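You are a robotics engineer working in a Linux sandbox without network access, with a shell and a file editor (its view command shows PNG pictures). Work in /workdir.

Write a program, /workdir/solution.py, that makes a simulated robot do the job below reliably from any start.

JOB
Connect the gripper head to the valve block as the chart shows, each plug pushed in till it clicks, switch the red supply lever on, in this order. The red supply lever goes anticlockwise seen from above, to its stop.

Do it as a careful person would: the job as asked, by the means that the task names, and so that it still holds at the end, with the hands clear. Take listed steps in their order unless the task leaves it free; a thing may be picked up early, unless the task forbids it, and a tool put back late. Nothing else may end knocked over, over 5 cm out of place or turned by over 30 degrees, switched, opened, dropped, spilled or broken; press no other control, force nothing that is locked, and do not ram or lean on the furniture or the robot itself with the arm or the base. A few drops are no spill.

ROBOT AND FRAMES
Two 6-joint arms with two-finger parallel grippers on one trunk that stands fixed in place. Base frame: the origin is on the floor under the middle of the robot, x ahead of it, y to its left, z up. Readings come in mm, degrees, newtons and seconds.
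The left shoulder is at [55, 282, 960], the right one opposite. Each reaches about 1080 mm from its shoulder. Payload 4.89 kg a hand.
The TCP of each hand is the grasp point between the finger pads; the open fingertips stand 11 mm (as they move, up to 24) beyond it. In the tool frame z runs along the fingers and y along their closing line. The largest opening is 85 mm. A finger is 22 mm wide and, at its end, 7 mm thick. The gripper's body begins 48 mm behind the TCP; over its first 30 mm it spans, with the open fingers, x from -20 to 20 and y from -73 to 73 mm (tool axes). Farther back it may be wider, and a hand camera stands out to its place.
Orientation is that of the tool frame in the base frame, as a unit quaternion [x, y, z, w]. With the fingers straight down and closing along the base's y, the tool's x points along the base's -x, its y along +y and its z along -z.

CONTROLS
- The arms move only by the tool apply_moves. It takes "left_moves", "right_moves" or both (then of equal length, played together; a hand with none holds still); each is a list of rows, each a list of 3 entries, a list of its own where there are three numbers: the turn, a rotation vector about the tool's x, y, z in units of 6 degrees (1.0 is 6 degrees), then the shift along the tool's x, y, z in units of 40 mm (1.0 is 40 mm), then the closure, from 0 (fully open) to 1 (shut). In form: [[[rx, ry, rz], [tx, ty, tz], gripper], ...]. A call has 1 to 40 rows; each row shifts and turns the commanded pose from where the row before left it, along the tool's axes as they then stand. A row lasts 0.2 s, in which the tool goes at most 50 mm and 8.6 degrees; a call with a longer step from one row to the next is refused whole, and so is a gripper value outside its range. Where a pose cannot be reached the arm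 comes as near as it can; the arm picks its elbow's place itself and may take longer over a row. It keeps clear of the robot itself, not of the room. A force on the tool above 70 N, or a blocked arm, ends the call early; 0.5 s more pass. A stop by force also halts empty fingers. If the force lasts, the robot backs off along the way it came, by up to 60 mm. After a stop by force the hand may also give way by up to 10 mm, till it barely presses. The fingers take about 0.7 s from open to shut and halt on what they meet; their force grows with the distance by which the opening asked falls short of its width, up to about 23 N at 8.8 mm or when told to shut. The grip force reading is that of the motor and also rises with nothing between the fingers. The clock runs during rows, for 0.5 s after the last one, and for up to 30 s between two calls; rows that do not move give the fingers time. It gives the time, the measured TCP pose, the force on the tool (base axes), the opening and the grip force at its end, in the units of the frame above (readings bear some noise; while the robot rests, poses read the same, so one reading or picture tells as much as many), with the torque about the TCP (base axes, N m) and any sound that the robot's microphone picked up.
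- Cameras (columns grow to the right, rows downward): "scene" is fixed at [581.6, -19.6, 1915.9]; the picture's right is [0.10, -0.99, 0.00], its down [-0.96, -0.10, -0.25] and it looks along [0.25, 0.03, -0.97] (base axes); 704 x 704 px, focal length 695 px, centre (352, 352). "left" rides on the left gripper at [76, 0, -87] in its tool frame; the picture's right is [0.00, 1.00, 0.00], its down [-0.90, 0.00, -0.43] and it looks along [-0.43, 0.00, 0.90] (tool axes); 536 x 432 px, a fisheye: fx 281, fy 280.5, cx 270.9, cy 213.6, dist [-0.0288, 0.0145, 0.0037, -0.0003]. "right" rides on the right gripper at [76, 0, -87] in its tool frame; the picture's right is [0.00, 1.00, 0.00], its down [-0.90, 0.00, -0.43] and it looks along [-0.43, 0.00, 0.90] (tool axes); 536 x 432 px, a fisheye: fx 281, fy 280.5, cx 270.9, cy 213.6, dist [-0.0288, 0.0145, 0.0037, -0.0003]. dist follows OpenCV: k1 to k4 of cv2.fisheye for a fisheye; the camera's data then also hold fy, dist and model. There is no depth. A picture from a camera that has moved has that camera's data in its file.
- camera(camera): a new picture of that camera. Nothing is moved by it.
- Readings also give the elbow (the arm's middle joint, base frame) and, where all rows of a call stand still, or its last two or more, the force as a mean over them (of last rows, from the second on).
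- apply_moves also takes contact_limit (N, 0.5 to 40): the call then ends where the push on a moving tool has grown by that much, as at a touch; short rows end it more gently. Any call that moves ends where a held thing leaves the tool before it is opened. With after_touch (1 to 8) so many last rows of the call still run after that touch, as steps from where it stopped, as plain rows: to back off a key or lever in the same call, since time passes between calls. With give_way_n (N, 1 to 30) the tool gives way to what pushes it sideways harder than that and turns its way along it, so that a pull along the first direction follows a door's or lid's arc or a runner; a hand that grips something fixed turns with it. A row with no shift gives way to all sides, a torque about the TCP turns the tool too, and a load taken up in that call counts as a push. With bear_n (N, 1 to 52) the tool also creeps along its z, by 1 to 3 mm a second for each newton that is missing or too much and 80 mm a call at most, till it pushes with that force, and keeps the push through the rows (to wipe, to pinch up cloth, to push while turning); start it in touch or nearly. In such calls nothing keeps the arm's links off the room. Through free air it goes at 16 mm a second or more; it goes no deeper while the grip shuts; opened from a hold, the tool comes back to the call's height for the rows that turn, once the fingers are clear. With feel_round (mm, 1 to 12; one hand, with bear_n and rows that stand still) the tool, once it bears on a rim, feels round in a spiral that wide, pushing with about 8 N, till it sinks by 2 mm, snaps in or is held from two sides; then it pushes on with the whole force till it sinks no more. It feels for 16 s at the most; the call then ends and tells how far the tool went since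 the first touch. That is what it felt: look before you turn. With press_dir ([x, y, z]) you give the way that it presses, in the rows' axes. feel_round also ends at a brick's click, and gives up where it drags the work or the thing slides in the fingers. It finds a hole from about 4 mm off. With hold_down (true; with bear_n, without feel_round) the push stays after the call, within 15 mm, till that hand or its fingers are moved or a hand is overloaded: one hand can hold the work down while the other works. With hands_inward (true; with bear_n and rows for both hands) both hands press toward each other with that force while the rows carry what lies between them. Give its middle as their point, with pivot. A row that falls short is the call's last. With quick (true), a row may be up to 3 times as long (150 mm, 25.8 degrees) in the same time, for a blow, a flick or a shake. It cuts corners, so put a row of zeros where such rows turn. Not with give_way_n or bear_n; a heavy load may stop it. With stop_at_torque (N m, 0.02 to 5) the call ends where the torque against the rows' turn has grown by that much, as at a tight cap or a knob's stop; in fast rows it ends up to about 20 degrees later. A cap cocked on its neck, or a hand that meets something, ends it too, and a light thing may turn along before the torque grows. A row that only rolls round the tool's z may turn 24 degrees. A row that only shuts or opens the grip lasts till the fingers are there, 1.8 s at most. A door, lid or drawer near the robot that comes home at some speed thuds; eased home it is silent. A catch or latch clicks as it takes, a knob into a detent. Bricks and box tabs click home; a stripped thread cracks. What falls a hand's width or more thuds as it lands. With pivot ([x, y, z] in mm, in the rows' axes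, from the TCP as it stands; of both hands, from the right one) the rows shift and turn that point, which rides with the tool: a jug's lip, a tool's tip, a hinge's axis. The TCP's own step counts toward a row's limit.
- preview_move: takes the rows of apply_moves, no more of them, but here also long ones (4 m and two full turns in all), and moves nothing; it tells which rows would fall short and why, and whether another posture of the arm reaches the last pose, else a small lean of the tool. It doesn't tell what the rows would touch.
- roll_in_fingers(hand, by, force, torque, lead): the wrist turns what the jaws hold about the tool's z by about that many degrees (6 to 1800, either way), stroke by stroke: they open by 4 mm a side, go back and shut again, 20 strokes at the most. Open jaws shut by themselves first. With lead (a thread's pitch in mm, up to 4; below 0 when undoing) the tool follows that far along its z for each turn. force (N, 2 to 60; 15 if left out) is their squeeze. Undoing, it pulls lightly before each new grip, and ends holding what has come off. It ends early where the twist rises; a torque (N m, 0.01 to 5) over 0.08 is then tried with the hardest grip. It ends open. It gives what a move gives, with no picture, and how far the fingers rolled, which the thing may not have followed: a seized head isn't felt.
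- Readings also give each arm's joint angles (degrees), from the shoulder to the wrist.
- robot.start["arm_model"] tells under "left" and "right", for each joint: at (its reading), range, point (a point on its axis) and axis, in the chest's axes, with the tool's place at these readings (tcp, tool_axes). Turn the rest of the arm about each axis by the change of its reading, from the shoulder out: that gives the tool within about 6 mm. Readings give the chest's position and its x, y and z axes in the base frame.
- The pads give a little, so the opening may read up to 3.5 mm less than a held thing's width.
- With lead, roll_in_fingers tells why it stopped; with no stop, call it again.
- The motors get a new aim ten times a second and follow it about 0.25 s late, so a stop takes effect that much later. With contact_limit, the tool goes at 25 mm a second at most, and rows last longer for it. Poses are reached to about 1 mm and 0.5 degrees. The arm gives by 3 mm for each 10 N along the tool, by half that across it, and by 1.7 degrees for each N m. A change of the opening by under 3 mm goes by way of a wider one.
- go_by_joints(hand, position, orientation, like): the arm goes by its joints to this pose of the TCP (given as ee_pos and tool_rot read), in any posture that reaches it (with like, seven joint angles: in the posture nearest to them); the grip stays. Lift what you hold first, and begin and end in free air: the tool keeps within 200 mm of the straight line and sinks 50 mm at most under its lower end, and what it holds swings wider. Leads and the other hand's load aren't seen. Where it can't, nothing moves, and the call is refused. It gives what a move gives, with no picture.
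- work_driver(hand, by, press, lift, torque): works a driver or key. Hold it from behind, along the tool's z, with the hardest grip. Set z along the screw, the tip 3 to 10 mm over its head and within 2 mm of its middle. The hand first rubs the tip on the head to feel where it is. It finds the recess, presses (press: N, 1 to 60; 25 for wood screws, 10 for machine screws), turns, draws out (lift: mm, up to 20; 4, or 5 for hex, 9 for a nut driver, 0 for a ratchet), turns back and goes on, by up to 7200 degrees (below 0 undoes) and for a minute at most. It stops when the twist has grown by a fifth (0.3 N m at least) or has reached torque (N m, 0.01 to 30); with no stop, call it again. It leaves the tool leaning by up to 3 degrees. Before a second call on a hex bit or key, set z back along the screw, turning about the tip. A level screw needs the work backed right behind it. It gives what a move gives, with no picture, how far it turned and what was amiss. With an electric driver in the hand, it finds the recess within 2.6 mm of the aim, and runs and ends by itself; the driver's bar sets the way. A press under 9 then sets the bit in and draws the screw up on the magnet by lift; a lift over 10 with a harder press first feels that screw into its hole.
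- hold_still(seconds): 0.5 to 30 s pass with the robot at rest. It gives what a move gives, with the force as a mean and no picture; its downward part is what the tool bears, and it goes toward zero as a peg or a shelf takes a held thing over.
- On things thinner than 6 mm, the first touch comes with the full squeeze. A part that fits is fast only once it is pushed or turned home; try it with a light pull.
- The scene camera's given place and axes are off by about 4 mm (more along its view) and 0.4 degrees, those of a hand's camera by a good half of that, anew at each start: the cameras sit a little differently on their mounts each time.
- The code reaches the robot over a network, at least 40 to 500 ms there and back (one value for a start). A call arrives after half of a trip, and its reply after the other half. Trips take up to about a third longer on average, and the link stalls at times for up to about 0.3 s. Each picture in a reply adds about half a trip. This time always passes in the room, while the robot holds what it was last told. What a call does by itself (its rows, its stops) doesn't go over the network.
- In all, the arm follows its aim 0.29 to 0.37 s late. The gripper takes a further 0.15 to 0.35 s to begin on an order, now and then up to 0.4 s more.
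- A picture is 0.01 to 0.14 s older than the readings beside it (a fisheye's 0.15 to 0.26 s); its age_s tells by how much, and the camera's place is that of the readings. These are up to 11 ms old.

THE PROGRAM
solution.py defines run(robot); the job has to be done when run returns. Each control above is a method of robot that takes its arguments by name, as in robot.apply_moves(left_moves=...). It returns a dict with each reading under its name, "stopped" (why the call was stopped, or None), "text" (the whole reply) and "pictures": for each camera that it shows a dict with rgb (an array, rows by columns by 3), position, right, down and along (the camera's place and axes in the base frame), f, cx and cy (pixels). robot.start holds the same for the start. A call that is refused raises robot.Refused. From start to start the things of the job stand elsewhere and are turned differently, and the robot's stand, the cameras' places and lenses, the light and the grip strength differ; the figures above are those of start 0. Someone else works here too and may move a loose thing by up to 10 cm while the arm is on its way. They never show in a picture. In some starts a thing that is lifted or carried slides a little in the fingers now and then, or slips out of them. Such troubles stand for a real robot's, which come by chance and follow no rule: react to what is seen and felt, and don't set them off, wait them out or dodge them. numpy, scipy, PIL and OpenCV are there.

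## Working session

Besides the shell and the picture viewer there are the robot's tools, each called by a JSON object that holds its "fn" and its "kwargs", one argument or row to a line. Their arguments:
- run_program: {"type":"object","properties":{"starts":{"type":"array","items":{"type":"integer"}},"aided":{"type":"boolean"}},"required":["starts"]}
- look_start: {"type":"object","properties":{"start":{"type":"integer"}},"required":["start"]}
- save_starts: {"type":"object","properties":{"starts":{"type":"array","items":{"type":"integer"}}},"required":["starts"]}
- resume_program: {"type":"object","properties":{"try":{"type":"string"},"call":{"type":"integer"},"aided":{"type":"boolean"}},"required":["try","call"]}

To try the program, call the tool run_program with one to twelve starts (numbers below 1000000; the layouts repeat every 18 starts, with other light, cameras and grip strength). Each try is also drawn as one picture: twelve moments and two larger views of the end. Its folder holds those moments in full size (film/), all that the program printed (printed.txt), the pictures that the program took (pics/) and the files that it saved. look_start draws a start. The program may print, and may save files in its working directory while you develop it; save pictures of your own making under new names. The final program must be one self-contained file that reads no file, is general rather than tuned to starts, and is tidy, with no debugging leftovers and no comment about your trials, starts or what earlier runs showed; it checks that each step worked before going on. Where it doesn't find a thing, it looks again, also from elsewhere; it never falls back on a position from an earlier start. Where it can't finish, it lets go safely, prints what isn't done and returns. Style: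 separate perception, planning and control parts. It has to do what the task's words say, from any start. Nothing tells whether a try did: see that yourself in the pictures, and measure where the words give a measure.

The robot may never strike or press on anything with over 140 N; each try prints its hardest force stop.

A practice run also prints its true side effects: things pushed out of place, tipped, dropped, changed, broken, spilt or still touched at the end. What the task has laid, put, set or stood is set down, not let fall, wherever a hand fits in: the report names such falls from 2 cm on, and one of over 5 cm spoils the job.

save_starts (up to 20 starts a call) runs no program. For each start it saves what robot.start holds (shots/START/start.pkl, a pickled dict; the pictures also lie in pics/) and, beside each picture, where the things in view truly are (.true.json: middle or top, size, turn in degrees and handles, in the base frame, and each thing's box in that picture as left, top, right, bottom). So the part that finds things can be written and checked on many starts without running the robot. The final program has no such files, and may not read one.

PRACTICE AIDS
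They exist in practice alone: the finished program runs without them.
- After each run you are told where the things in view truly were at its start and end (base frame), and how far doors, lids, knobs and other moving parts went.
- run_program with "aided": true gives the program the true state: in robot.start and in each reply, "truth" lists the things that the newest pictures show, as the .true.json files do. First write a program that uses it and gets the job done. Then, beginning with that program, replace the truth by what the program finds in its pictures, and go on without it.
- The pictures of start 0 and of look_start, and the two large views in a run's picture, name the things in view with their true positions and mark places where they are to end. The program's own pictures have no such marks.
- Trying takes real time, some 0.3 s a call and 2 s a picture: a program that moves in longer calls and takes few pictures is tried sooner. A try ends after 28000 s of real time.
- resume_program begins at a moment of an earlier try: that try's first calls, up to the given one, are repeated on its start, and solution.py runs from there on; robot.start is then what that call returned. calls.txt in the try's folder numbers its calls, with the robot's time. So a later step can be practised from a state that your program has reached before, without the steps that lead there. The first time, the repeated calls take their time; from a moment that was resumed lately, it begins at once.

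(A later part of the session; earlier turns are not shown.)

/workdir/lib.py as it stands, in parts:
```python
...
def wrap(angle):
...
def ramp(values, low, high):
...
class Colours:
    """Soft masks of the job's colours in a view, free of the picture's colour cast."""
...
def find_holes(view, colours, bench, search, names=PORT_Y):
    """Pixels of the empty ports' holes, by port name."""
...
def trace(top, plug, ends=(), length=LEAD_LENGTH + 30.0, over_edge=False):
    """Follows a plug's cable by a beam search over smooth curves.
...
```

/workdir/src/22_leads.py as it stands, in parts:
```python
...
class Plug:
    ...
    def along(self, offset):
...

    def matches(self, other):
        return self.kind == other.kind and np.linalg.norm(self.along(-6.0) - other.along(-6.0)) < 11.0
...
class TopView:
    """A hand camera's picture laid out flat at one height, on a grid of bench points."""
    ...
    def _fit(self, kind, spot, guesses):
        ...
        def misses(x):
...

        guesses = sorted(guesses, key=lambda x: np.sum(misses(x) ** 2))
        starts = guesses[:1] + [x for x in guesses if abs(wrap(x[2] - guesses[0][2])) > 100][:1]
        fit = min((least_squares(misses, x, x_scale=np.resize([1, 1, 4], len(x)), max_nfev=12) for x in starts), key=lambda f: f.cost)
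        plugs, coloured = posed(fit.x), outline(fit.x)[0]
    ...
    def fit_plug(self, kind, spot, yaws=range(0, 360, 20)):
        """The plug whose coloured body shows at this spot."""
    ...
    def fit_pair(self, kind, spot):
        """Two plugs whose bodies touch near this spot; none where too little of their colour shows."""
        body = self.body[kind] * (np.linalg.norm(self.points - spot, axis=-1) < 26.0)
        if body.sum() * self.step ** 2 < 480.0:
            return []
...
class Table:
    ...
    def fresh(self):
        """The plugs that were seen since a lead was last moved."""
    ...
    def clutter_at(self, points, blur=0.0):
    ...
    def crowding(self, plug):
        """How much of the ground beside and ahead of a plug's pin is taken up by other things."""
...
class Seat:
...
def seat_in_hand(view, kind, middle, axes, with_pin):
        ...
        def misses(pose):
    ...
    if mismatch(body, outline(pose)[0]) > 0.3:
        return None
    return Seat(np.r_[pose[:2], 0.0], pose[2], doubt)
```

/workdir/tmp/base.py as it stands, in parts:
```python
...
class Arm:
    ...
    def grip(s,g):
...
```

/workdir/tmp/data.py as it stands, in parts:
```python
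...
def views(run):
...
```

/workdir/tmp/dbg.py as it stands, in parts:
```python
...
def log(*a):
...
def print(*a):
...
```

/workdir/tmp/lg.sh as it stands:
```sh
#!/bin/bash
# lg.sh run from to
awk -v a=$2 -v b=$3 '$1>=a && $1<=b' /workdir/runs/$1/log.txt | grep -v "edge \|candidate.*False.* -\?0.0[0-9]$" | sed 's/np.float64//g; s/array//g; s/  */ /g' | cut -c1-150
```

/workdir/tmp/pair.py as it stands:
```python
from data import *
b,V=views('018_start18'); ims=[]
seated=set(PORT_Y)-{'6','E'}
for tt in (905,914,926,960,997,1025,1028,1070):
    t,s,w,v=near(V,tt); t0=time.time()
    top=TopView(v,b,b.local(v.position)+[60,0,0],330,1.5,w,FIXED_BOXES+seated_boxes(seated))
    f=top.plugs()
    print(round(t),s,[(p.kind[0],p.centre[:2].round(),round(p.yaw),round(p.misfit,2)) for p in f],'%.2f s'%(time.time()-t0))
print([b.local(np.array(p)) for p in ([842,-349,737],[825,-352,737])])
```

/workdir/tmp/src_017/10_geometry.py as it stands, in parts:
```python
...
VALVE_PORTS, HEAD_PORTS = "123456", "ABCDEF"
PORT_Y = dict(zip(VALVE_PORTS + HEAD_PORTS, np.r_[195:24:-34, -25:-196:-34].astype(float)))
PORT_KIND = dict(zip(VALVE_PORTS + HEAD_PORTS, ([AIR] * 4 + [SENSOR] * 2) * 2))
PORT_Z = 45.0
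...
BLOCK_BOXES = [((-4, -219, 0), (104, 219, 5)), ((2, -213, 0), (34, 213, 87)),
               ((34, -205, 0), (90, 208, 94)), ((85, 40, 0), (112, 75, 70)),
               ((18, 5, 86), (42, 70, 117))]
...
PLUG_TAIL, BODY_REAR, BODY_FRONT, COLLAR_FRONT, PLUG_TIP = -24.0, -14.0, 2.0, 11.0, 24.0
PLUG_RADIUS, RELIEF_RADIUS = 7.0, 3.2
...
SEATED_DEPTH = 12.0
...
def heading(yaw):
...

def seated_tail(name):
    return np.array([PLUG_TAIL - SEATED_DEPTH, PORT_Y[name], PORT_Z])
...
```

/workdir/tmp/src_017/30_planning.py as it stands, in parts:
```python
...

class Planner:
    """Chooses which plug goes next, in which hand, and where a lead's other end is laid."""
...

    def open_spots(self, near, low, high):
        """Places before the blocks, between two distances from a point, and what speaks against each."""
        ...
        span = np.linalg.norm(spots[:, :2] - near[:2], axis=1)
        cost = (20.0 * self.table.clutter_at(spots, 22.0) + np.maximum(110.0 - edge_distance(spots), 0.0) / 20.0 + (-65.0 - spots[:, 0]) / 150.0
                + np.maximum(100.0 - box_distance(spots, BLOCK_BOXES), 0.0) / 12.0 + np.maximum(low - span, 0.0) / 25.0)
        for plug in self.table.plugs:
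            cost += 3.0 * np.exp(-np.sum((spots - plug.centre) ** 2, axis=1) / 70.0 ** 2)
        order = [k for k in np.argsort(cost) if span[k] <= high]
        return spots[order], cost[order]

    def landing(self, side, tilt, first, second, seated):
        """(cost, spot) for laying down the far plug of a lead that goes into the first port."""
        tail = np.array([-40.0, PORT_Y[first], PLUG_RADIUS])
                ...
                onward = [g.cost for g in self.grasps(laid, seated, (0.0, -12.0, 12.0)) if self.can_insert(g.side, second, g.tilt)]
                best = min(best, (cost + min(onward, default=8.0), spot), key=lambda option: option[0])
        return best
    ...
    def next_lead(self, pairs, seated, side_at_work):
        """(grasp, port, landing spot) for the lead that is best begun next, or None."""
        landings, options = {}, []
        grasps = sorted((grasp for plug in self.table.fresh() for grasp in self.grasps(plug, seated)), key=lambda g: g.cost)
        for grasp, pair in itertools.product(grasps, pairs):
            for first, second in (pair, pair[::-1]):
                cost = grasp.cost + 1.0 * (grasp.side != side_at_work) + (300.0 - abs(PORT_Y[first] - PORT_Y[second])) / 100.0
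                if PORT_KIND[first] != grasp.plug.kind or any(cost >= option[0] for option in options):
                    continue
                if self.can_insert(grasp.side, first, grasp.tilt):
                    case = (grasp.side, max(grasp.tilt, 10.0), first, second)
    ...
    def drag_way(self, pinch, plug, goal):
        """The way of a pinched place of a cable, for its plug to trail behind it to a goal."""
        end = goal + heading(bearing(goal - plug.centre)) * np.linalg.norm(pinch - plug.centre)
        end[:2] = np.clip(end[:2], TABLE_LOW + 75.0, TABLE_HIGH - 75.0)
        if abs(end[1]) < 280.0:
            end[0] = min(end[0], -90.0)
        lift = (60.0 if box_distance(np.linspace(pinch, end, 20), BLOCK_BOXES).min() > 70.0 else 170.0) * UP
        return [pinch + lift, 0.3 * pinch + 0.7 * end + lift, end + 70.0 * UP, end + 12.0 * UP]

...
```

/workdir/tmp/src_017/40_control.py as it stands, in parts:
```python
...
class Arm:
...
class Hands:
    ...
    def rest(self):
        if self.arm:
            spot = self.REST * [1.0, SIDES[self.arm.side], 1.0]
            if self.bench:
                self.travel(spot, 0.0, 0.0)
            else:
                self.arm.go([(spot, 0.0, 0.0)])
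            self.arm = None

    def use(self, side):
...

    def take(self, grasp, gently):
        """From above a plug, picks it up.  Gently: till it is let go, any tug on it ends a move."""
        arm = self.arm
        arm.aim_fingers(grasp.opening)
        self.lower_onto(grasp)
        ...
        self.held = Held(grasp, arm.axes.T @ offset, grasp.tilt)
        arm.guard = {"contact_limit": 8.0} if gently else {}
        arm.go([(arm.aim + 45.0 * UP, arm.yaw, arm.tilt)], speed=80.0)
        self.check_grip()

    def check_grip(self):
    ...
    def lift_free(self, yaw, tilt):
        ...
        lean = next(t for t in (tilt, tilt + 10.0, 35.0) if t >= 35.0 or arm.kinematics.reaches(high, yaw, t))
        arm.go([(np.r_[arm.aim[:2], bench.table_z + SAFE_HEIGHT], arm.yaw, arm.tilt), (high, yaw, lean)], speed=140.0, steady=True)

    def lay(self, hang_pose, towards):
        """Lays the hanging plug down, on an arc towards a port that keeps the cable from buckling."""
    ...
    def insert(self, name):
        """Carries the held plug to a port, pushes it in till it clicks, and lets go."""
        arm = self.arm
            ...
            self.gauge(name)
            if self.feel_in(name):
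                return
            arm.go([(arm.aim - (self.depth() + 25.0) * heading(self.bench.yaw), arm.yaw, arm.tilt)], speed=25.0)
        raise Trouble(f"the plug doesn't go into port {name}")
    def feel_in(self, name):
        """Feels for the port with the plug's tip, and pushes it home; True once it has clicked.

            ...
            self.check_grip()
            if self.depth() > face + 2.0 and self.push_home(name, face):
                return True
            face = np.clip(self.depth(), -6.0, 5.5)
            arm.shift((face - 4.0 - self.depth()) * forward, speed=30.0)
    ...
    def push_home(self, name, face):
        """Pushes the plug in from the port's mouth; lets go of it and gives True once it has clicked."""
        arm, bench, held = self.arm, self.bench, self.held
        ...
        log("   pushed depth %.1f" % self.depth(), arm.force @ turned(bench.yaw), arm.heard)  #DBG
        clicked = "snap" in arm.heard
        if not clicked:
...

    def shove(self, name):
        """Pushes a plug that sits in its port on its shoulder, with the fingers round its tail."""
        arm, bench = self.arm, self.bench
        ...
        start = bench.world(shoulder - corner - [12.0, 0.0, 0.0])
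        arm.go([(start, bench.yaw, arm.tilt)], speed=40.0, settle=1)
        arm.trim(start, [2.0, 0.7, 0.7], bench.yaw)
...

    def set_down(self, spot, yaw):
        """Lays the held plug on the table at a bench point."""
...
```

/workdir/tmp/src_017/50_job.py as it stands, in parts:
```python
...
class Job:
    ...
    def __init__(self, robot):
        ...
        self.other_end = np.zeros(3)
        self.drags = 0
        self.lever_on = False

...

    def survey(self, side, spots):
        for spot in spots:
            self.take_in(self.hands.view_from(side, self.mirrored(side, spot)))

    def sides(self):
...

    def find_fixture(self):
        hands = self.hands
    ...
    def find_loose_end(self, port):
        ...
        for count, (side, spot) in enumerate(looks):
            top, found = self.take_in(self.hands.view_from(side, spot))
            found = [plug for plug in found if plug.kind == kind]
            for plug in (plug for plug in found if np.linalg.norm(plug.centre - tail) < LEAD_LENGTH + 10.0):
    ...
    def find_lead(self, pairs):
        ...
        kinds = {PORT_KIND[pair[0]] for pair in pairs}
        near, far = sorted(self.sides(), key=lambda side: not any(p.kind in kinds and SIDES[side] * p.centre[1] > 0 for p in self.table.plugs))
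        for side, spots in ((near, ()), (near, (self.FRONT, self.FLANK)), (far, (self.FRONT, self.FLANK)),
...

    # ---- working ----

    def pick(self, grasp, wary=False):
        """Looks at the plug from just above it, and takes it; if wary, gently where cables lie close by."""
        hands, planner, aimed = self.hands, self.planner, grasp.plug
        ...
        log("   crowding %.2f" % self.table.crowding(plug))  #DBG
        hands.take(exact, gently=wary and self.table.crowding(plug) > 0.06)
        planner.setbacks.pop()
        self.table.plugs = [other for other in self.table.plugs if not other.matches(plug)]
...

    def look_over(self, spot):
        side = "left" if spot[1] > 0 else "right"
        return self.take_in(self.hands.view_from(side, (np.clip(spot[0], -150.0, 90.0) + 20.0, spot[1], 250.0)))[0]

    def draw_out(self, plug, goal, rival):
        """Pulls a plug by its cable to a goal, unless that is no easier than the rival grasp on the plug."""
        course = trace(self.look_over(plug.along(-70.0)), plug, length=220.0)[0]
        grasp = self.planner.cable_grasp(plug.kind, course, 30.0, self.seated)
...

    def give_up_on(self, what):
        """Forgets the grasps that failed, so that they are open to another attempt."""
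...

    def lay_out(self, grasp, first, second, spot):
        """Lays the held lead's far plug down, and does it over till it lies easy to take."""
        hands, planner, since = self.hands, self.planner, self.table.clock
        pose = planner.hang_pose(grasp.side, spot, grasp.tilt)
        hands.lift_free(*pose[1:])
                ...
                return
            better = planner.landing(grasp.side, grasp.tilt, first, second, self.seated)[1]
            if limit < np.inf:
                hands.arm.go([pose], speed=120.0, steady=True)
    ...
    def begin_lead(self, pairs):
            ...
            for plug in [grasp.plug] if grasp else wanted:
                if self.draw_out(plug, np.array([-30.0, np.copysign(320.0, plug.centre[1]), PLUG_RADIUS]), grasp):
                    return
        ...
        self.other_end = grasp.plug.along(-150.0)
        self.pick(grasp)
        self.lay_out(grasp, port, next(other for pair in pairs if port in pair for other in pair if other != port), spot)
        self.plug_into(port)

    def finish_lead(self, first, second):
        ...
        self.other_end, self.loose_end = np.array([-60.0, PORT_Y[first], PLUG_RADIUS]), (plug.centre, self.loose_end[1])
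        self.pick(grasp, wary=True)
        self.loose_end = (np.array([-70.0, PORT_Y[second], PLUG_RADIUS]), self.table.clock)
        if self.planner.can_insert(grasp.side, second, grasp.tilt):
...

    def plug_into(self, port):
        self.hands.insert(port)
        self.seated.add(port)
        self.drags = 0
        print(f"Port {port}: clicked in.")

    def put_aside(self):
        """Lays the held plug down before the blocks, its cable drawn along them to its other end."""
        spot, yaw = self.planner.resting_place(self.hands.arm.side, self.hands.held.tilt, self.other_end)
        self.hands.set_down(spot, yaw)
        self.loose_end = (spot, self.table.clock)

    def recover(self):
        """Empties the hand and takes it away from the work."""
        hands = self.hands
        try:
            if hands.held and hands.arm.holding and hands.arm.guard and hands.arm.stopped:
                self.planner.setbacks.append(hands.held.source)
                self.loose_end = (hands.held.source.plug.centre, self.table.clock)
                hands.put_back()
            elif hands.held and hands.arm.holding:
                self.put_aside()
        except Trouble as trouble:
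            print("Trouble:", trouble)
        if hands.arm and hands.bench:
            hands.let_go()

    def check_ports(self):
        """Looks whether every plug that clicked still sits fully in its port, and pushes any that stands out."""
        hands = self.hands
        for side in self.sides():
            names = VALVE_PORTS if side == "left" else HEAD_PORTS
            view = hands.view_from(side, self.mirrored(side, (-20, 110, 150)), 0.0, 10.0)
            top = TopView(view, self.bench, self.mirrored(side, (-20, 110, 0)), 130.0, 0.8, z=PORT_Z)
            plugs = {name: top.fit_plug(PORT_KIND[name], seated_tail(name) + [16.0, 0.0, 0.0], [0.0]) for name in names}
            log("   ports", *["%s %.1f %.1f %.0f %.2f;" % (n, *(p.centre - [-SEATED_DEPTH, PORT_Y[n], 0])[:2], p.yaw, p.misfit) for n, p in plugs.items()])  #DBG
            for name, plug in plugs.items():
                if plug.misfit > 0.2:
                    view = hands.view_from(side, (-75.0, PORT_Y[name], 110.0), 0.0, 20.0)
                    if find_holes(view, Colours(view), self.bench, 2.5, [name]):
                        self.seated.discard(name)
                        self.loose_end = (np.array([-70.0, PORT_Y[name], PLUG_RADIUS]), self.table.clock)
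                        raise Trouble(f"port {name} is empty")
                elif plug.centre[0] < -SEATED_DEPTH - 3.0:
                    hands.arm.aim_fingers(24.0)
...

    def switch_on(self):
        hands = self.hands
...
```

```bash
cd /workdir && python3 - <<'E'
p='src/22_leads.py'; s=open(p).read()
old=s[s.index("        guesses = sorted(guesses, key=lambda x"):s.index("        fit = min((least_squares(misses, x, x_scale=np.resize")]
new='''        starts = []
        for x in sorted(guesses, key=lambda x: np.sum(misses(x) ** 2)):
            if len(starts) < 2 * len(x) // 3 and all(np.abs(wrap(x - other)[2::3]).max() > 100.0 for other in starts):
                starts.append(x)
'''
s=s.replace(old,new).replace("axis=-1) < 26.0)","axis=-1) < 30.0)").replace("** 2 < 480.0","** 2 < 460.0")
open(p,'w').write(s)
E
./build.sh tmp/dbg.py; cd tmp; python3 pair.py | sed 's/np.float64//g; s/array//g'
```

```text
905 right [('s', ([ -42., -308.]), -40, (0.03)), ('s', ([ -37., -328.]), -24, (0.03))] 4.79 s
914 right [('s', ([ -41., -308.]), -40, (0.02)), ('s', ([ -36., -328.]), -24, (0.02))] 2.21 s
926 right [('s', ([ -41., -307.]), -41, (0.02)), ('s', ([ -36., -328.]), -23, (0.02))] 1.86 s
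960 right [('s', ([ -41., -307.]), -41, (0.02)), ('s', ([ -37., -328.]), -23, (0.02))] 1.40 s
997 right [('s', ([  12., -323.]), 66, (0.03)), ('s', ([  27., -319.]), 81, (0.03))] 1.54 s
1028 right [('s', ([  12., -322.]), 67, (0.03)), ('s', ([  28., -319.]), 82, (0.03))] 1.44 s
1028 right [('s', ([  12., -322.]), 67, (0.03)), ('s', ([  28., -319.]), 82, (0.03))] 1.46 s
1073 right [('s', ([  12., -322.]), 67, (0.03)), ('s', ([  28., -319.]), 81, (0.03))] 1.48 s
[([  29.57, -318.5 ,    7.68]), ([  12.57, -321.5 ,    7.68])]
```

```bash
cd /workdir && python3 - <<'E'
def sub(s, old, new):
    assert s.count(old) == 1, (s.count(old), old)
    return s.replace(old, new)

# ---------------- perception
p='src/22_leads.py'; s=open(p).read()
s=sub(s,'''    def matches(self, other):''','''    def distance(self, points):
        """How far points on the table are from the axis of the plug's barrel."""
        local = (points - self.centre) @ turned(self.yaw)
        return np.hypot(local[:, 0] - np.clip(local[:, 0], BODY_REAR, COLLAR_FRONT), local[:, 1])

    def matches(self, other):''')
open(p,'w').write(s)

# ---------------- planning
p='src/30_planning.py'; s=open(p).read()
s=sub(s,'''class Planner:''','''def exposure(plug, ports=PORT_Y):
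    """How much of a loose lead, judged by one plug, would be buried by cables between these ports."""
    points = np.array([plug.along(offset) for offset in (0.0, 0.0, -50.0, -100.0, -150.0)])
    span = [PORT_Y[name] for name in ports]
    outside = np.maximum(points[:, 1] - max(span), min(span) - points[:, 1])
    return float(np.mean(ramp(-outside, -70.0, -10.0) * (points[:, 0] < 10.0)))


class Planner:''')
s=sub(s,'''            return None
        grasp.cost += max(20.0''','''            return None
        if any(other.distance(soles).min() < 3.0 for other in self.table.fresh() if not other.matches(plug)):
            return None
        grasp.cost += max(20.0''')
s=sub(s,'''    def open_spots(self''','''    def occupancy(self, spots):
        """What speaks against laying a plug at each spot, for the things that lie there."""
        plugs = sum(np.exp(-np.sum((spots - plug.centre) ** 2, axis=1) / 70.0 ** 2) for plug in self.table.plugs)
        return 20.0 * self.table.clutter_at(spots, 22.0) + 3.0 * plugs

    def spot_aside(self, plug):
        """A free place beside the blocks to draw a loose plug to."""
        spots = grid(np.arange(-80.0, 61.0, 20.0), np.copysign(np.arange(290.0, 351.0, 20.0), plug.centre[1]), [PLUG_RADIUS]).reshape(-1, 3)
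        return spots[np.argmin(self.occupancy(spots) + np.abs(spots[:, 0]) / 100.0)]

    def open_spots(self''')
s=sub(s,'''        cost = (20.0 * self.table.clutter_at(spots, 22.0) + np.maximum(110.0''','''        cost = (self.occupancy(spots) + np.maximum(110.0''')
s=sub(s,'''        for plug in self.table.plugs:
            cost += 3.0 * np.exp(-np.sum((spots - plug.centre) ** 2, axis=1) / 70.0 ** 2)
''','')
s=sub(s,'''    def landing(self, side, tilt, first, second, seated):
        """(cost, spot) for laying down the far plug of a lead that goes into the first port."""''','''    def landing(self, side, tilt, first, second, seated, tried=()):
        """(cost, spot) for laying down the far plug of a lead that goes into the first port, away from spots tried."""''')
s=sub(s,'''                best = min(best, (cost + min(onward, default=8.0), spot), key=lambda option: option[0])''','''                cost += min(onward, default=8.0) + sum(2.0 for old in tried if np.linalg.norm(old - spot) < 40.0)
                best = min(best, (cost, spot), key=lambda option: option[0])''')
s=sub(s,'''            for first, second in (pair, pair[::-1]):
                cost = grasp.cost + 1.0 * (grasp.side != side_at_work) + (300.0 - abs(PORT_Y[first] - PORT_Y[second])) / 100.0
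                if PORT_KIND[first] != grasp.plug.kind or any(cost >= option[0] for option in options):
                    continue
                if self.can_insert(grasp.side, first, grasp.tilt):''','''            if PORT_KIND[pair[0]] != grasp.plug.kind:
                continue
            burial = sum(exposure(other, pair) for other in self.table.plugs if other is not grasp.plug)
            cost = (grasp.cost + 1.0 * (grasp.side != side_at_work) + (300.0 - abs(PORT_Y[pair[0]] - PORT_Y[pair[1]])) / 100.0
                    + 2.0 * burial - 7.0 * exposure(grasp.plug))
            for first, second in (pair, pair[::-1]):
                if all(cost < option[0] for option in options) and self.can_insert(grasp.side, first, grasp.tilt):''')
s=sub(s,'''        end = goal + heading(bearing(goal - plug.centre)) * np.linalg.norm(pinch - plug.centre)
''','''        trail = np.linalg.norm(pinch - plug.centre)
        end = goal + heading(bearing(goal - plug.centre)) * trail
''')
s=sub(s,'''        lift = (60.0 if box_distance(np.linspace(pinch, end, 20), BLOCK_BOXES).min() > 70.0 else 170.0) * UP
''','''        past_blocks = box_distance(np.linspace(pinch, end, 20), BLOCK_BOXES).min() < 70.0
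        lift = (170.0 if past_blocks else 110.0 if trail < 100.0 else 60.0) * UP
''')
open(p,'w').write(s)

# ---------------- control
p='src/40_control.py'; s=open(p).read()
s=sub(s,'''        if self.arm:
            spot = self.REST * [1.0, SIDES[self.arm.side], 1.0]
            if self.bench:
                self.travel(spot, 0.0, 0.0)
            else:
                self.arm.go([(spot, 0.0, 0.0)])
            self.arm = None
''','''        """Takes the arm at work up and out of the way, as far as it gets."""
        if self.arm:
            arm, spot = self.arm, self.REST * [1.0, SIDES[self.arm.side], 1.0]
            height = max(arm.aim[2], self.bench.table_z + SAFE_HEIGHT) if self.bench else arm.aim[2]
            if not arm.follow([(np.r_[arm.aim[:2], height], arm.yaw, arm.tilt), (spot, 0.0, 0.0)], settle=1):
                arm.follow([(spot, 0.0, 0.0)], settle=1)
            self.arm = None
''')
s=sub(s,'''    def take(self, grasp, gently):
        """From above a plug, picks it up.  Gently: till it is let go, any tug on it ends a move."""
        arm = self.arm
''','''    def grip(self, grasp):
        """From above a plug, takes hold of it."""
        arm = self.arm
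''')
s=sub(s,'''        arm.guard = {"contact_limit": 8.0} if gently else {}
        arm.go([(arm.aim + 45.0 * UP, arm.yaw, arm.tilt)], speed=80.0)
        self.check_grip()
''','''
    def take(self, grasp, tug):
        """From above a plug, picks it up.  Where a tug is given, so hard a pull on the plug ends a move."""
        arm = self.arm
        self.grip(grasp)
        arm.guard = {"contact_limit": tug} if tug else {}
        arm.go([(arm.aim + 45.0 * UP, arm.yaw, arm.tilt)], speed=80.0)
        self.check_grip()

    def pull_out(self, plug):
        """Takes a plug that sits loosely in its port, and draws it out."""
        arm, bench = self.arm, self.bench
        grasp = Grasp(arm.side, plug, bench.world(plug.centre + grip_offset(10.0) - 3.0 * UP), bench.yaw, 10.0, 0.0, 0.0)
        arm.aim_fingers(grasp.opening)
        self.travel(grasp.position + HOVER * UP, grasp.yaw, grasp.tilt)
        self.grip(grasp)
        if not arm.shift(-30.0 * heading(bench.yaw), speed=12.0, contact_limit=12.0):
            self.let_go()
            raise Trouble("the plug is stuck in its port")
''')
s=sub(s,'''        arm.go([(np.r_[arm.aim[:2], bench.table_z + SAFE_HEIGHT], arm.yaw, arm.tilt), (high, yaw, lean)], speed=140.0, steady=True)
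''','''        arm.go([(np.r_[arm.aim[:2], bench.table_z + SAFE_HEIGHT], arm.yaw, arm.tilt), (high, yaw, lean)], speed=140.0, steady=True)
        arm.guard = {}
''')
s=sub(s,'''        """Carries the held plug to a port, pushes it in till it clicks, and lets go."""''','''        """Carries the held plug to a port, pushes it in and lets go; False where it wasn't heard or felt to go home."""''')
s=sub(s,'''            if self.feel_in(name):
                return
''','''            if self.feel_in(name):
                return self.leave_in(name)
''')
s=sub(s,'''and pushes it home; True once it has clicked.''','''and pushes it in; True once it is in.''')
s=sub(s,'''            if self.depth() > face + 2.0 and self.push_home(name, face):
                return True
''','''            if self.depth() > face + 2.0:
                return self.push_home(name, face)
''')
s=sub(s,'''        """Pushes the plug in from the port's mouth; lets go of it and gives True once it has clicked."""''','''        """Pushes the plug in from the port's mouth; True where it has clicked or is at least half way in."""''')
a=s.index('        clicked = "snap" in arm.heard'); b=s.index('    def shove(self')
s=s[:a]+'''        if "snap" in arm.heard:
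            return True
        seat = self.see_held(with_pin=False)
        log("   seen", seat and seat.shift, self.depth())  #DBG
        return seat is not None and self.depth() + seat.shift[0] > face + 6.0

    def leave_in(self, name):
        """Lets go of a plug in its port, and shoves it home unless it has clicked; True where it is home."""
        arm = self.arm
        self.held, arm.guard = None, {}
        arm.follow([(arm.position - 1.0 * heading(self.bench.yaw), arm.yaw, arm.tilt)], speed=30.0)
        if "snap" in arm.heard:
            self.let_go()
            return True
        arm.open_to(24.0)
        return self.shove(name)

'''+s[b:]
s=sub(s,'''        """Pushes a plug that sits in its port on its shoulder, with the fingers round its tail."""''','''        """Pushes a plug that sits in its port on its shoulder, with the fingers round its tail; True where it is home."""''')
a=s.index('        arm.go([(start, bench.yaw, arm.tilt)], speed=40.0, settle=1)'); b=s.index('    def set_down(self')
s=s[:a]+'''        home = arm.follow([(start, bench.yaw, arm.tilt)], speed=25.0, settle=1, contact_limit=8.0)
        if home:
            arm.trim(start, [2.0, 0.7, 0.7], bench.yaw)
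            arm.open_to(8.0)
            arm.heard = ""
            arm.shift(20.0 * heading(bench.yaw), speed=8.0, settle=2, contact_limit=24.0)
            short = (shoulder - corner - bench.local(arm.position))[0]
            log("   shoved", short, arm.force @ turned(bench.yaw), arm.heard)  #DBG
            borne = arm.stopped or arm.force @ heading(bench.yaw) < -12.0
            home = "snap" in arm.heard or (borne and abs(short) < 2.0)
            arm.shift(-6.0 * heading(bench.yaw), speed=30.0)
        self.let_go()
        return home

'''+s[b:]
open(p,'w').write(s)

# ---------------- job
p='src/50_job.py'; s=open(p).read()
s=sub(s,'''        self.drags = 0
        self.lever_on''','''        self.drags = self.misses = 0
        self.lever_on''')
s=sub(s,'''    def survey(self, side, spots):
        for spot in spots:
            self.take_in(self.hands.view_from(side, self.mirrored(side, spot)))
''','''    def sidestep(self):
        """A shift of the viewpoints, another one after each trouble."""
        return 40.0 * heading(137.0 * self.misses) - 30.0 * UP if self.misses else np.zeros(3)

    def survey(self, side, spots):
        for spot in spots:
            self.take_in(self.hands.view_from(side, self.mirrored(side, spot) + self.sidestep()))
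''')
s=sub(s,'''    def find_fixture(self):''','''    def mate(self, port):
        return next(other for pair in self.pairs if port in pair for other in pair if other != port)

    def find_fixture(self):''')
s=sub(s,'''            top, found = self.take_in(self.hands.view_from(side, spot))
''','''            top, found = self.take_in(self.hands.view_from(side, spot + self.sidestep()))
''')
a=s.index('        near, far = sorted(self.sides(), key=lambda side: not any'); b=s.index('    # ---- working ----')
s=s[:a]+'''
        def urgency(sides):
            return max((exposure(p) for p in self.table.plugs if p.kind in kinds and side_of(p.centre) in sides), default=-1.0)

        near, far = sorted(self.sides(), key=lambda side: -round(3.0 * urgency([side])))
        for side, spots in ((near, ()), (near, (self.FRONT, self.FLANK)), (far, (self.FRONT, self.FLANK)),
                            (far, (self.REAR, self.CORNER)), (near, (self.REAR, self.CORNER))):
            self.survey(side, spots)
            plan = self.planner.next_lead(pairs, self.seated, self.sides()[0])
            good = plan and plan[0].cost < 4.0 + 4.0 * exposure(plan[0].plug) and (spots or exposure(plan[0].plug) > urgency(SIDES) - 0.3)
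            if good or sum(plug.kind in kinds for plug in self.table.fresh()) >= 2 * len(pairs):
                break
        return plan

    def look_over(self, spot):
        viewpoint = np.array([np.clip(spot[0], -150.0, 90.0) + 20.0, spot[1], 250.0]) + self.sidestep()
        return self.take_in(self.hands.view_from(side_of(spot), viewpoint))[0]

    def plugs_in_ports(self, side):
        """The plugs that show in the ports of the block on one side, by port name."""
        view = self.hands.view_from(side, self.mirrored(side, (-20, 110, 150)), 0.0, 10.0)
        top = TopView(view, self.bench, self.mirrored(side, (-20, 110, 0)), 130.0, 0.8, z=PORT_Z)
        plugs = {name: top.fit_plug(PORT_KIND[name], seated_tail(name) + [16.0, 0.0, 0.0], [0.0]) for name in BLOCK_PORTS[side]}
        log("   ports", *["%s %.1f %.1f %.0f %.2f;" % (n, *(p.centre - [-SEATED_DEPTH, PORT_Y[n], 0])[:2], p.yaw, p.misfit) for n, p in plugs.items()])  #DBG
        return {name: plug for name, plug in plugs.items() if plug.misfit < 0.2 and abs(plug.centre[1] - PORT_Y[name]) < 4.0}

    def is_empty(self, port):
        view = self.hands.view_from(side_of(seated_tail(port)), (-75.0, PORT_Y[port], 110.0), 0.0, 20.0)
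        return bool(find_holes(view, Colours(view), self.bench, 2.5, [port]))

'''+s[b:]
s=sub(s,'''    def look_over(self, spot):
        side = "left" if spot[1] > 0 else "right"
        return self.take_in(self.hands.view_from(side, (np.clip(spot[0], -150.0, 90.0) + 20.0, spot[1], 250.0)))[0]

''','')
s=sub(s,'''    def pick(self, grasp, wary=False):
        """Looks at the plug from just above it, and takes it; if wary, gently where cables lie close by."""''','''    def pick(self, grasp, buried=False):
        """Looks at the plug from just above it, and takes it; gently where it may catch on other cables."""''')
s=sub(s,'''        hands.take(exact, gently=wary and self.table.crowding(plug) > 0.06)
''','''        may_catch = self.seated and (buried or self.table.crowding(plug) > 0.06)
        hands.take(exact, tug=min(8.0 + 1.5 * self.misses, 20.0) if may_catch else None)
''')
a=s.index('        course = trace(self.look_over(plug.along(-70.0))'); b=s.index('    def give_up_on(')
s=s[:a]+'''        outside = np.copysign(310.0, plug.centre[1])
        for spot in (plug.along(-70.0), (60.0, outside), (-100.0, outside)):
            course = trace(self.look_over(spot), plug, length=250.0)[0]
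            grasp = self.planner.cable_grasp(plug.kind, course, 30.0, self.seated)
            if grasp or rival:
                break
        if not grasp or (rival and rival.cost < grasp.cost + 2.0):
            return False
        self.pull_cable(grasp, self.planner.drag_way(grasp.plug.centre, plug, goal))
        return True

'''+s[b:]
s=sub(s,'''    def lay_out(self, grasp, first, second, spot):
        """Lays the held lead's far plug down, and does it over till it lies easy to take."""
        hands, planner, since = self.hands, self.planner, self.table.clock
''','''    def lay_out(self, grasp, first, spot):
        """Lays the held lead's far plug down, and does it over till it lies easy to take."""
        hands, planner, since = self.hands, self.planner, self.table.clock
        second, tried = self.mate(first), []
''')
s=sub(s,'''            better = planner.landing(grasp.side, grasp.tilt, first, second, self.seated)[1]
''','''            tried.append(spot)
            better = planner.landing(grasp.side, grasp.tilt, first, second, self.seated, tried)[1]
''')
s=sub(s,'''self.draw_out(plug, np.array([-30.0, np.copysign(320.0, plug.centre[1]), PLUG_RADIUS]), grasp)''','''self.draw_out(plug, self.planner.spot_aside(plug), grasp)''')
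s=sub(s,'''        self.pick(grasp)
        self.lay_out(grasp, port, next(other for pair in pairs if port in pair for other in pair if other != port), spot)
''','''        self.pick(grasp, buried=exposure(grasp.plug) > 0.2)
        self.lay_out(grasp, port, spot)
''')
s=sub(s,'''        self.pick(grasp, wary=True)
''','''        self.pick(grasp)
''')
a=s.index('    def plug_into(self'); b=s.index('    def put_aside(')
s=s[:a]+'''    def plug_into(self, port):
        if not self.hands.insert(port):
            self.make_sure(port)
        self.seated.add(port)
        self.drags = self.misses = 0
        print(f"Port {port}: the plug is home.")

    def make_sure(self, port):
        """Looks at a plug that may not be home in its port, and sets it in anew where it stands out."""
        for _ in range(3):
            plug = self.plugs_in_ports(side_of(seated_tail(port))).get(port)
            if plug.centre[0] > -SEATED_DEPTH - 2.0 if plug else not self.is_empty(port):
                return
            self.seated.discard(port)
            if self.mate(port) in self.seated:
                self.other_end = np.array([-60.0, PORT_Y[self.mate(port)], PLUG_RADIUS])
                self.loose_end = (np.array([-70.0, PORT_Y[port], PLUG_RADIUS]), self.table.clock)
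            if not plug:
                raise Trouble(f"port {port} is empty")
            self.hands.pull_out(plug)
            if self.hands.insert(port):
                return
        raise Trouble(f"the plug in port {port} doesn't click")

'''+s[b:]
a=s.index('    def check_ports(self'); b=s.index('    def switch_on(')
s=s[:a]+'''    def check_ports(self):
        """Looks whether every plug still sits fully in its port, and sees to any that doesn't."""
        hands = self.hands
        for side in self.sides():
            plugs = self.plugs_in_ports(side)
            flush = np.median([-SEATED_DEPTH] + [plug.centre[0] for plug in plugs.values()])
            for port in BLOCK_PORTS[side]:
                if port in plugs and plugs[port].centre[0] > flush - 1.1:
                    continue
                if port in plugs:
                    hands.arm.aim_fingers(24.0)
                    hands.travel(self.bench.world(seated_tail(port) + [-20.0, 0.0, 60.0]), self.bench.yaw, 10.0)
                if port not in plugs or not hands.shove(port):
                    self.make_sure(port)
                    self.seated.add(port)

'''+s[b:]
s=sub(s,'''            except Trouble as trouble:
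                print("Trouble:", trouble)
                troubles += 1
''','''            except (Trouble, self.robot.Refused) as trouble:
                print("Trouble:", trouble)
                troubles += 1
                self.misses += 1
''')
open(p,'w').write(s)

p='src/10_geometry.py'; s=open(p).read()
s=sub(s,'''PORT_Y = dict''','''BLOCK_PORTS = {"left": VALVE_PORTS, "right": HEAD_PORTS}
PORT_Y = dict''')
s=sub(s,'''def seated_tail(name):''','''def side_of(point):
    return "left" if point[1] > 0 else "right"


def seated_tail(name):''')
open(p,'w').write(s)
E
./build.sh tmp/dbg.py && python3 -c "import solution"; sed -n '/def find_lead/,/def look_over/p' src/50_job.py
```

```text
    def find_lead(self, pairs):
        """Looks round the table till a lead for one of the pairs is easy to take; gives the best plan or None."""
        kinds = {PORT_KIND[pair[0]] for pair in pairs}

        def urgency(sides):
            return max((exposure(p) for p in self.table.plugs if p.kind in kinds and side_of(p.centre) in sides), default=-1.0)

        near, far = sorted(self.sides(), key=lambda side: -round(3.0 * urgency([side])))
        for side, spots in ((near, ()), (near, (self.FRONT, self.FLANK)), (far, (self.FRONT, self.FLANK)),
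                            (far, (self.REAR, self.CORNER)), (near, (self.REAR, self.CORNER))):
            self.survey(side, spots)
            plan = self.planner.next_lead(pairs, self.seated, self.sides()[0])
            good = plan and plan[0].cost < 4.0 + 4.0 * exposure(plan[0].plug) and (spots or exposure(plan[0].plug) > urgency(SIDES) - 0.3)
            if good or sum(plug.kind in kinds for plug in self.table.fresh()) >= 2 * len(pairs):
                break
        return plan

    def look_over(self, spot):
```

```bash
cd /workdir && python3 - <<'E'
def sub(s, old, new):
    assert s.count(old) == 1, (s.count(old), old)
    return s.replace(old, new)
p='src/30_planning.py'; s=open(p).read()
s=sub(s,'''        landings, options = {}, []
''','''        landings, options = {}, []
        burials = {(plug, pair): exposure(plug, pair) for plug in self.table.plugs for pair in pairs}
''')
s=sub(s,'''sum(exposure(other, pair) for other in self.table.plugs if other is not grasp.plug)''','''sum(burials[other, pair] for other in self.table.plugs if other is not grasp.plug)''')
open(p,'w').write(s)
p='src/40_control.py'; s=open(p).read()
s=sub(s,'''"""Takes a plug that sits loosely in its port, and draws it out."""''','''"""Takes hold of a plug in its port and draws it out; False where it doesn't come easily."""''')
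s=sub(s,'''        if not arm.shift(-30.0 * heading(bench.yaw), speed=12.0, contact_limit=12.0):
            self.let_go()
            raise Trouble("the plug is stuck in its port")
''','''        free = arm.shift(-30.0 * heading(bench.yaw), speed=12.0, contact_limit=10.0)
        arm.heard = ""
        return free
''')
open(p,'w').write(s)
p='src/50_job.py'; s=open(p).read()
s=sub(s,'''            self.hands.pull_out(plug)
            if self.hands.insert(port):
                return
''','''            if self.hands.insert(port) if self.hands.pull_out(plug) else self.hands.leave_in(port):
                return
''')
open(p,'w').write(s)
E
cat > tmp/sabotage.py <<'E'

_ph, _sh, _lo = Hands.push_home, Hands.shove, Job.lay_out
N = {'ph': 0, 'lo': 0}
def ph(self, name, face):
    N['ph'] += 1
    if N['ph'] in (1, 4):
        self.arm.heard = ""
        self.arm.shift((face + 7.0 - self.depth()) * heading(self.bench.yaw), speed=8.0, settle=2, contact_limit=12.0)
        log("   * SABOTAGE half in", self.depth())
        N['skip'] = True
        return True
    return _ph(self, name, face)
def sh(self, name):
    if N.pop('skip', False):
        self.let_go(); return False
    return _sh(self, name)
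def lo(self, grasp, first, spot):
    N['lo'] += 1
    if N['lo'] != 2:
        return _lo(self, grasp, first, spot)
    pose = self.planner.hang_pose(grasp.side, np.array([-330.0, PORT_Y[first] * 1.5, 7]), grasp.tilt)
    self.hands.lift_free(*pose[1:])
    self.other_end, self.loose_end = spot, (spot, self.table.clock)
    self.hands.lay(pose, first)
    log("   * SABOTAGE over the edge")
Hands.push_home, Hands.shove, Job.lay_out = ph, sh, lo
_step = Job.step
def st(self):
    if len(self.seated) >= 4: self.lever_on = True
    else: _step(self)
Job.step = st
E
./build.sh tmp/dbg.py tmp/sabotage.py && python3 -c "import solution"
```

```text
(no output)
```

{"fn": "run_program", "kwargs": {
  "starts": [35,17,29]
}}

```text
start 35: the program ran to its end; ended at 354 s after 169 calls; force stops 0; side effects: none; picture: runs/019_start35/film.png
truly, at the start (base frame, mm): blue air line middle [938.0, 134.0, 733.0]; air coupling middle [1087.0, 154.0, 737.0], turned -79.0 degrees; air coupling middle [1024.0, 110.0, 737.0], turned -79.0 degrees; blue air line middle [711.0, 192.0, 733.0]; air coupling middle [862.0, 222.0, 737.0], turned -83.0 degrees; air coupling middle [796.0, 183.0, 737.0], turned -83.0 degrees; blue air line middle [736.0, 8.0, 733.0]; air coupling middle [857.0, 103.0, 737.0], turned -57.0 degrees; air coupling middle [816.0, 39.0, 737.0], turned -57.0 degrees; blue air line middle [700.0, -367.0, 733.0]; air coupling middle [761.0, -308.0, 737.0], turned -59.0 degrees; air coupling middle [837.0, -299.0, 737.0], turned -59.0 degrees; grey sensor lead middle [925.0, -354.0, 735.0]; sensor plug middle [1005.0, -303.0, 737.0], turned -119.0 degrees; sensor plug middle [1051.0, -364.0, 737.0], turned -119.0 degrees; grey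 sensor lead middle [770.0, -523.0, 733.0]
truly, at the end (base frame, mm): blue air line middle [938.0, 132.0, 733.0]; air coupling middle [1087.0, 154.0, 737.0], turned -79.0 degrees; air coupling middle [1024.0, 110.0, 737.0], turned -79.0 degrees; blue air line middle [711.0, 192.0, 733.0]; air coupling middle [862.0, 222.0, 737.0], turned -83.0 degrees; air coupling middle [796.0, 183.0, 737.0], turned -83.0 degrees; blue air line middle [818.0, -122.0, 747.0]; air coupling middle [851.0, -37.0, 775.0], turned -90.0 degrees; air coupling middle [852.0, -223.0, 775.0], turned -89.0 degrees; blue air line middle [774.0, -73.0, 752.0]; air coupling middle [852.0, -189.0, 774.0], turned -90.0 degrees; air coupling middle [852.0, 65.0, 774.0], turned -89.0 degrees; grey sensor lead middle [925.0, -354.0, 735.0]; sensor plug middle [1005.0, -303.0, 737.0], turned -119.0 degrees; sensor plug middle [1051.0, -364.0, 737.0], turned -119.0 degrees; grey sensor lead middle [770.0, -523.0, 733.0]
353.8 1   354 Done: all leads are connected and the supply is on.

start 17: the program ran to its end; ended at 1811 s after 761 calls; force stops 0; side effects: hk line a on the floor; hk line b on the floor; picture: runs/019_start17/film.png
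truly, at the start (base frame, mm): blue air line middle [938.0, 134.0, 733.0]; air coupling middle [1087.0, 154.0, 737.0], turned -79.0 degrees; air coupling middle [1024.0, 110.0, 737.0], turned -79.0 degrees; blue air line middle [711.0, 192.0, 733.0]; air coupling middle [862.0, 222.0, 737.0], turned -83.0 degrees; air coupling middle [796.0, 183.0, 737.0], turned -83.0 degrees; blue air line middle [736.0, 8.0, 733.0]; air coupling middle [857.0, 103.0, 737.0], turned -57.0 degrees; air coupling middle [816.0, 39.0, 737.0], turned -57.0 degrees; blue air line middle [700.0, -367.0, 733.0]; air coupling middle [761.0, -308.0, 737.0], turned -59.0 degrees; air coupling middle [837.0, -299.0, 737.0], turned -59.0 degrees; grey sensor lead middle [925.0, -354.0, 735.0]; sensor plug middle [1005.0, -303.0, 737.0], turned -119.0 degrees; sensor plug middle [1051.0, -364.0, 737.0], turned -119.0 degrees; grey sensor lead middle [770.0, -523.0, 733.0]
truly, at the end (base frame, mm): blue air line middle [938.0, 131.0, 733.0]; air coupling middle [1087.0, 154.0, 737.0], turned -79.0 degrees; air coupling middle [1024.0, 110.0, 737.0], turned -79.0 degrees; blue air line middle [711.0, 192.0, 733.0]; air coupling middle [862.0, 222.0, 737.0], turned -83.0 degrees; air coupling middle [796.0, 183.0, 737.0], turned -83.0 degrees; blue air line middle [818.0, -120.0, 747.0]; air coupling middle [852.0, -37.0, 775.0], turned -90.0 degrees; air coupling middle [852.0, -223.0, 775.0], turned -91.0 degrees; blue air line middle [573.0, 103.0, 8.0]; air coupling middle [509.0, 48.0, 7.0], turned -11.0 degrees; air coupling middle [604.0, -59.0, 7.0], turned 2.0 degrees; grey sensor lead middle [925.0, -354.0, 735.0]; sensor plug middle [1005.0, -303.0, 737.0], turned -119.0 degrees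; sensor plug middle [1051.0, -364.0, 737.0], turned -119.0 degrees; grey sensor lead middle [770.0, -523.0, 733.0]
1811.2 16  1811 Not done: ports 1 2 3 5 6 A B E F are empty and the supply is off.

start 29: the program ran to its end; ended at 438 s after 193 calls; force stops 0; side effects: none; picture: runs/019_start29/film.png
truly, at the start (base frame, mm): blue air line middle [382.0, 157.0, 733.0]; air coupling middle [512.0, 240.0, 737.0], turned -62.0 degrees; air coupling middle [465.0, 180.0, 737.0], turned -62.0 degrees; blue air line middle [560.0, 150.0, 733.0]; air coupling middle [696.0, 223.0, 737.0], turned -66.0 degrees; air coupling middle [644.0, 166.0, 737.0], turned -66.0 degrees; blue air line middle [548.0, -131.0, 733.0]; air coupling middle [594.0, 16.0, 737.0], turned -22.0 degrees; air coupling middle [597.0, -61.0, 737.0], turned -22.0 degrees; blue air line middle [956.0, -190.0, 735.0]; air coupling middle [990.0, -108.0, 737.0], turned -48.0 degrees; air coupling middle [1063.0, -83.0, 737.0], turned -48.0 degrees; grey sensor lead middle [950.0, -356.0, 733.0]; sensor plug middle [999.0, -286.0, 737.0], turned -48.0 degrees; sensor plug middle [1072.0, -262.0, 737.0], turned -48.0 degrees; grey sensor lead middle [946.0, -426.0, 733.0]
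truly, at the end (base frame, mm): blue air line middle [382.0, 157.0, 733.0]; air coupling middle [512.0, 240.0, 737.0], turned -62.0 degrees; air coupling middle [465.0, 180.0, 737.0], turned -62.0 degrees; blue air line middle [560.0, 150.0, 733.0]; air coupling middle [696.0, 223.0, 737.0], turned -66.0 degrees; air coupling middle [644.0, 166.0, 737.0], turned -66.0 degrees; blue air line middle [651.0, -141.0, 751.0]; air coupling middle [795.0, -156.0, 775.0], turned -45.0 degrees; air coupling middle [664.0, -25.0, 775.0], turned -46.0 degrees; blue air line middle [956.0, -190.0, 735.0]; air coupling middle [990.0, -108.0, 737.0], turned -48.0 degrees; air coupling middle [1063.0, -83.0, 737.0], turned -48.0 degrees; grey sensor lead middle [724.0, -172.0, 775.0]; sensor plug middle [687.0, -50.0, 775.0], turned -45.0 degrees; sensor plug middle [868.0, -229.0, 775.0], turned -47.0 degrees; grey sensor lead middle [946.0, -426.0, 733.0]
438.4 0   438 Done: all leads are connected and the supply is on.
```

```bash
cd /workdir && tmp/sum.sh 019_start35 019_start29 | cut -c1-200; tmp/sum.sh 019_start17 | head -30 | cut -c1-200; grep -h SABOT runs/019*/log.txt
```

```text
== 019_start29
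57 L4r (-85,114) t10 c1.1 cr0.06 lay17,35,-75/0.1 G(0.2,0.2,p-2.4) [3.4 0.1 -0.7] G(0.4,0.3,p0.6) [3.9 -0.2 0.1] P12.8/-10.7
153 ECr (-108,-51) t10 c0.2 G(0.9,0.1,p-0.9) [3. 0.3 -0.7] P13.9/-12.5
196 L5r (41,-328) t10 c0.3 cr0.04 G(0.0,0.5,p-2.6) [3.6 0.2 -0.4] G(0.5,0.4,p-0.7) [3.4 0.2 -0.6] P12.6/-12.
  * 330 DRAG left [-188. 65.7 7. ] yaw 3 tilt 10 cost 2.8 to [-90. 176.6 19. ]
  * 340 pinched 2.6 [-0.4 -0.6 0.5]
381 EFr (-182,58) t0 c4.8 cr0.16 G(-0.3,0.1,p-10.3,d0.049) G(-0.2,0.2,p-9.6) [4.3 0. -1.8] + P15.3/-14.2
== 019_start35
54 LCr (-49,168) t20 c3.2 cr0.26 lay-6,24,-75/0.1 G(1.6,0.1,p-0.8) [1. -1.2 0.] [3.9 0.3 -2.2] G(-0.1,0.1,p0.3) [2.7 0.3 0.2] P11.4/-19.2
149 E4r (-132,-258) t10 c1.6 G(1.0,-0.1,p-5.7) [3.3 0.2 -0.7] P13.1/-9.3
188 LDr (-103,-180) t10 c0.1
  * 203 STOP stopped in row 5 (right hand): the held thing left the tool; the commanded pose is now the measured one
  * 203 Trouble: the right arm's move ended early: stopped in row 5 (right hand): the held thing left the tool; the commanded pose is now the measured one
212 LBr (-94,-174) t10 c0.5 cr0.06 lay10,-30,75/0.4 G(1.2,0.2,p-0.4) [2.9 0.4 -1.3] G(-0.7,0.1,p0.2) [4.2 0.4 0.3] P11.3/-18.4
315 E1r (-114,91) t10 c0.1 G(-0.0,0.3,p-2.1) [2.8 0.4 -0.8] P12.4/-18.4
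== 019_start17
60 LCr (-48,168) t20 c3.0 cr0.25 lay-2,33,-77/0.1 G(0.4,0.8,p-1.3) [3.3 -0.5 -0.6] G(0.1,1.0,p-0.7) [3. -0.2 -0.4] P12.8/-18.4
160 E4r (-133,-254) t10 c2.1 G(3.8,1.7,p-5.0) [3.7 0.5 -1.8] P14.8/-8.6
206 LDr (-102,-179) t10 c0.1 G(0.3,0.8,p-1.8) [3.5 -0.5 -0.7] G(-1.1,0.9,p0.8) [-0.1 -0.1 0.3] [1.9 -0.2 0.4] P11.2/-20.6
  * 359 DRAG left [-188.7 -121.1 7. ] yaw 1 tilt 10 cost 1.0 to [ -90. -245.1 19. ]
  * 378 pinched 2.2 [-0.2 0.2 0.1]
  * 434 DRAG left [-188.5 -86.5 7. ] yaw 12 tilt 10 cost 1.0 to [ -90. -248.7 19. ]
  * 453 pinched 1.9 [ 0.2 0.2 -0.4]
  * 509 DRAG right [-148.7 -79.8 7. ] yaw 168 tilt 10 cost 1.1 to [ -90. -222.9 19. ]
  * 525 pinched 1.7 [0.4 0.9 0.3]
  * 590 DRAG left [-122.2 -92.6 7. ] yaw -6 tilt 10 cost 1.1 to [ -90. -202.2 19. ]
  * 609 pinched 0.1 [ 0.6 -0.3 0.2]
  * 609 Trouble: the fingers missed the cable
622 E2l (-234,40) t10 c1.3
  * 628 Trouble: the plug doesn't lie as it seemed to
  * 666 DRAG left [-96.2 -93.3 7. ] yaw -42 tilt 10 cost 1.2 to [ -90. -186.1 19. ]
  * 686 pinched 0.1 [-0.3 -0.6 2.2]
  * 686 Trouble: the fingers missed the cable
  * 724 DRAG left [-186.6 -95. 7. ] yaw 7 tilt 0 cost 3.0 to [ -90. -245.9 19. ]
  * 742 pinched 1.5 [-0.3 -0.3 0.1]
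  * 796 DRAG right [ -84.5 -117.3 7. ] yaw -26 tilt 10 cost 1.1 to [ -90. -173.8 19. ]
  * 809 pinched 2.7 [-0.5 0.1 0. ]
  * 856 DRAG right [ -62.1 -128.9 7. ] yaw -14 tilt 20 cost 1.1 to [ -90. -161.6 19. ]
  * 870 pinched 0.0 [ 0.4 -0.1 -0.2]
  * 870 Trouble: the fingers missed the cable
  * 912 DRAG left [-163.4 -77.5 7. ] yaw 177 tilt 0 cost 3.1 to [ -90. -233.4 19. ]
  * 936 pinched 2.8 [ 0.7 -1.2 4. ]
  * 995 DRAG left [-188.8 -57. 7. ] yaw 3 tilt 10 cost 1.2 to [ -90. -256.2 19. ]
  * 1018 pinched 0.3 [ 1.1 -1.8 2.6]
  * 1018 Trouble: the fingers missed the cable
  116    * SABOTAGE half in 7.113075173165133
  258    * SABOTAGE over the edge
  271    * SABOTAGE half in 6.183937458304187
  106    * SABOTAGE half in 6.394796116204884
  233    * SABOTAGE over the edge
  244    * SABOTAGE half in 7.12996039625135
  112    * SABOTAGE half in 7.242027900673396
  277    * SABOTAGE half in 6.536329192005035
```

```bash
cd /workdir && tmp/lg.sh 019_start17 300 520 | cut -c1-120; cd tmp; python3 - <<'E'
from data import *
b,V=views('019_start17'); print([round(t) for t,_,_,_ in V if 300<t<600])
E
python3 vv.py 3 0.8 f 019_start17:357 019_start17:432 019_start17:507 019_start17:588 019_start29:328 019_start29:378
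```

```text
 301 STOP stopped in row 6 (right hand): the force on the tool changed by as much as was asked; the commanded pose now l
 301 probe 0.0 0.0 tip [-0.1 -0.1 0.3] [-0.1 0.1 0. ] tilt 9
 311 probe 0.0 2.4 tip [ 1.9 -0.2 0.4] [-3.2 0.5 -3.7] tilt 9
 314 pushed depth 11.2 [-20.6 -0.1 2.3] heard: snap
 319 Port D: the plug is home.
 338 candidate [161.8 240.3 7. ] 11 False [False True False False] -1.20
 359 DRAG left [-188.7 -121.1 7. ] yaw 1 tilt 10 cost 1.0 to [ -90. -245.1 19. ]
 372 above [-1.1 -0.6 1.3] [-0.2 -0. -0.2]
 374 lowered [-0.2 -0.5 -0.7] [-0.1 0.7 0. ] None
 376 STOP stopped in row 4 (left hand): the force on the tool changed by as much as was asked; the commanded pose now li
 378 pinched 2.2 [-0.2 0.2 0.1]
 390 STOP stopped in row 11 (left hand): the force on the tool changed by as much as was asked; the commanded pose now l
 414 candidate [161.5 240.5 7. ] 11 False [False False False True] -1.20
 434 DRAG left [-188.5 -86.5 7. ] yaw 12 tilt 10 cost 1.0 to [ -90. -248.7 19. ]
 447 above [1.4 0. 2.7] [0.3 0.2 0.2]
 449 lowered [ 0.6 -0.2 0.2] [0.7 0.3 0.2] None
 451 STOP stopped in row 4 (left hand): the force on the tool changed by as much as was asked; the commanded pose now li
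 453 pinched 1.9 [ 0.2 0.2 -0.4]
 465 STOP stopped in row 10 (left hand): the force on the tool changed by as much as was asked; the commanded pose now l
 488 candidate [161.9 240.8 7. ] 12 False [False False False True] -1.20
 509 DRAG right [-148.7 -79.8 7. ] yaw 168 tilt 10 cost 1.1 to [ -90. -222.9 19. ]
 519 above [ 2.5 -0.6 1.3] [-0.4 0.3 -0.4]
[321, 331, 335, 338, 348, 351, 355, 359, 404, 407, 410, 414, 423, 427, 431, 434, 478, 481, 485, 488, 498, 502, 505, 509, 552, 562, 566, 570, 579, 582, 586, 590]
```

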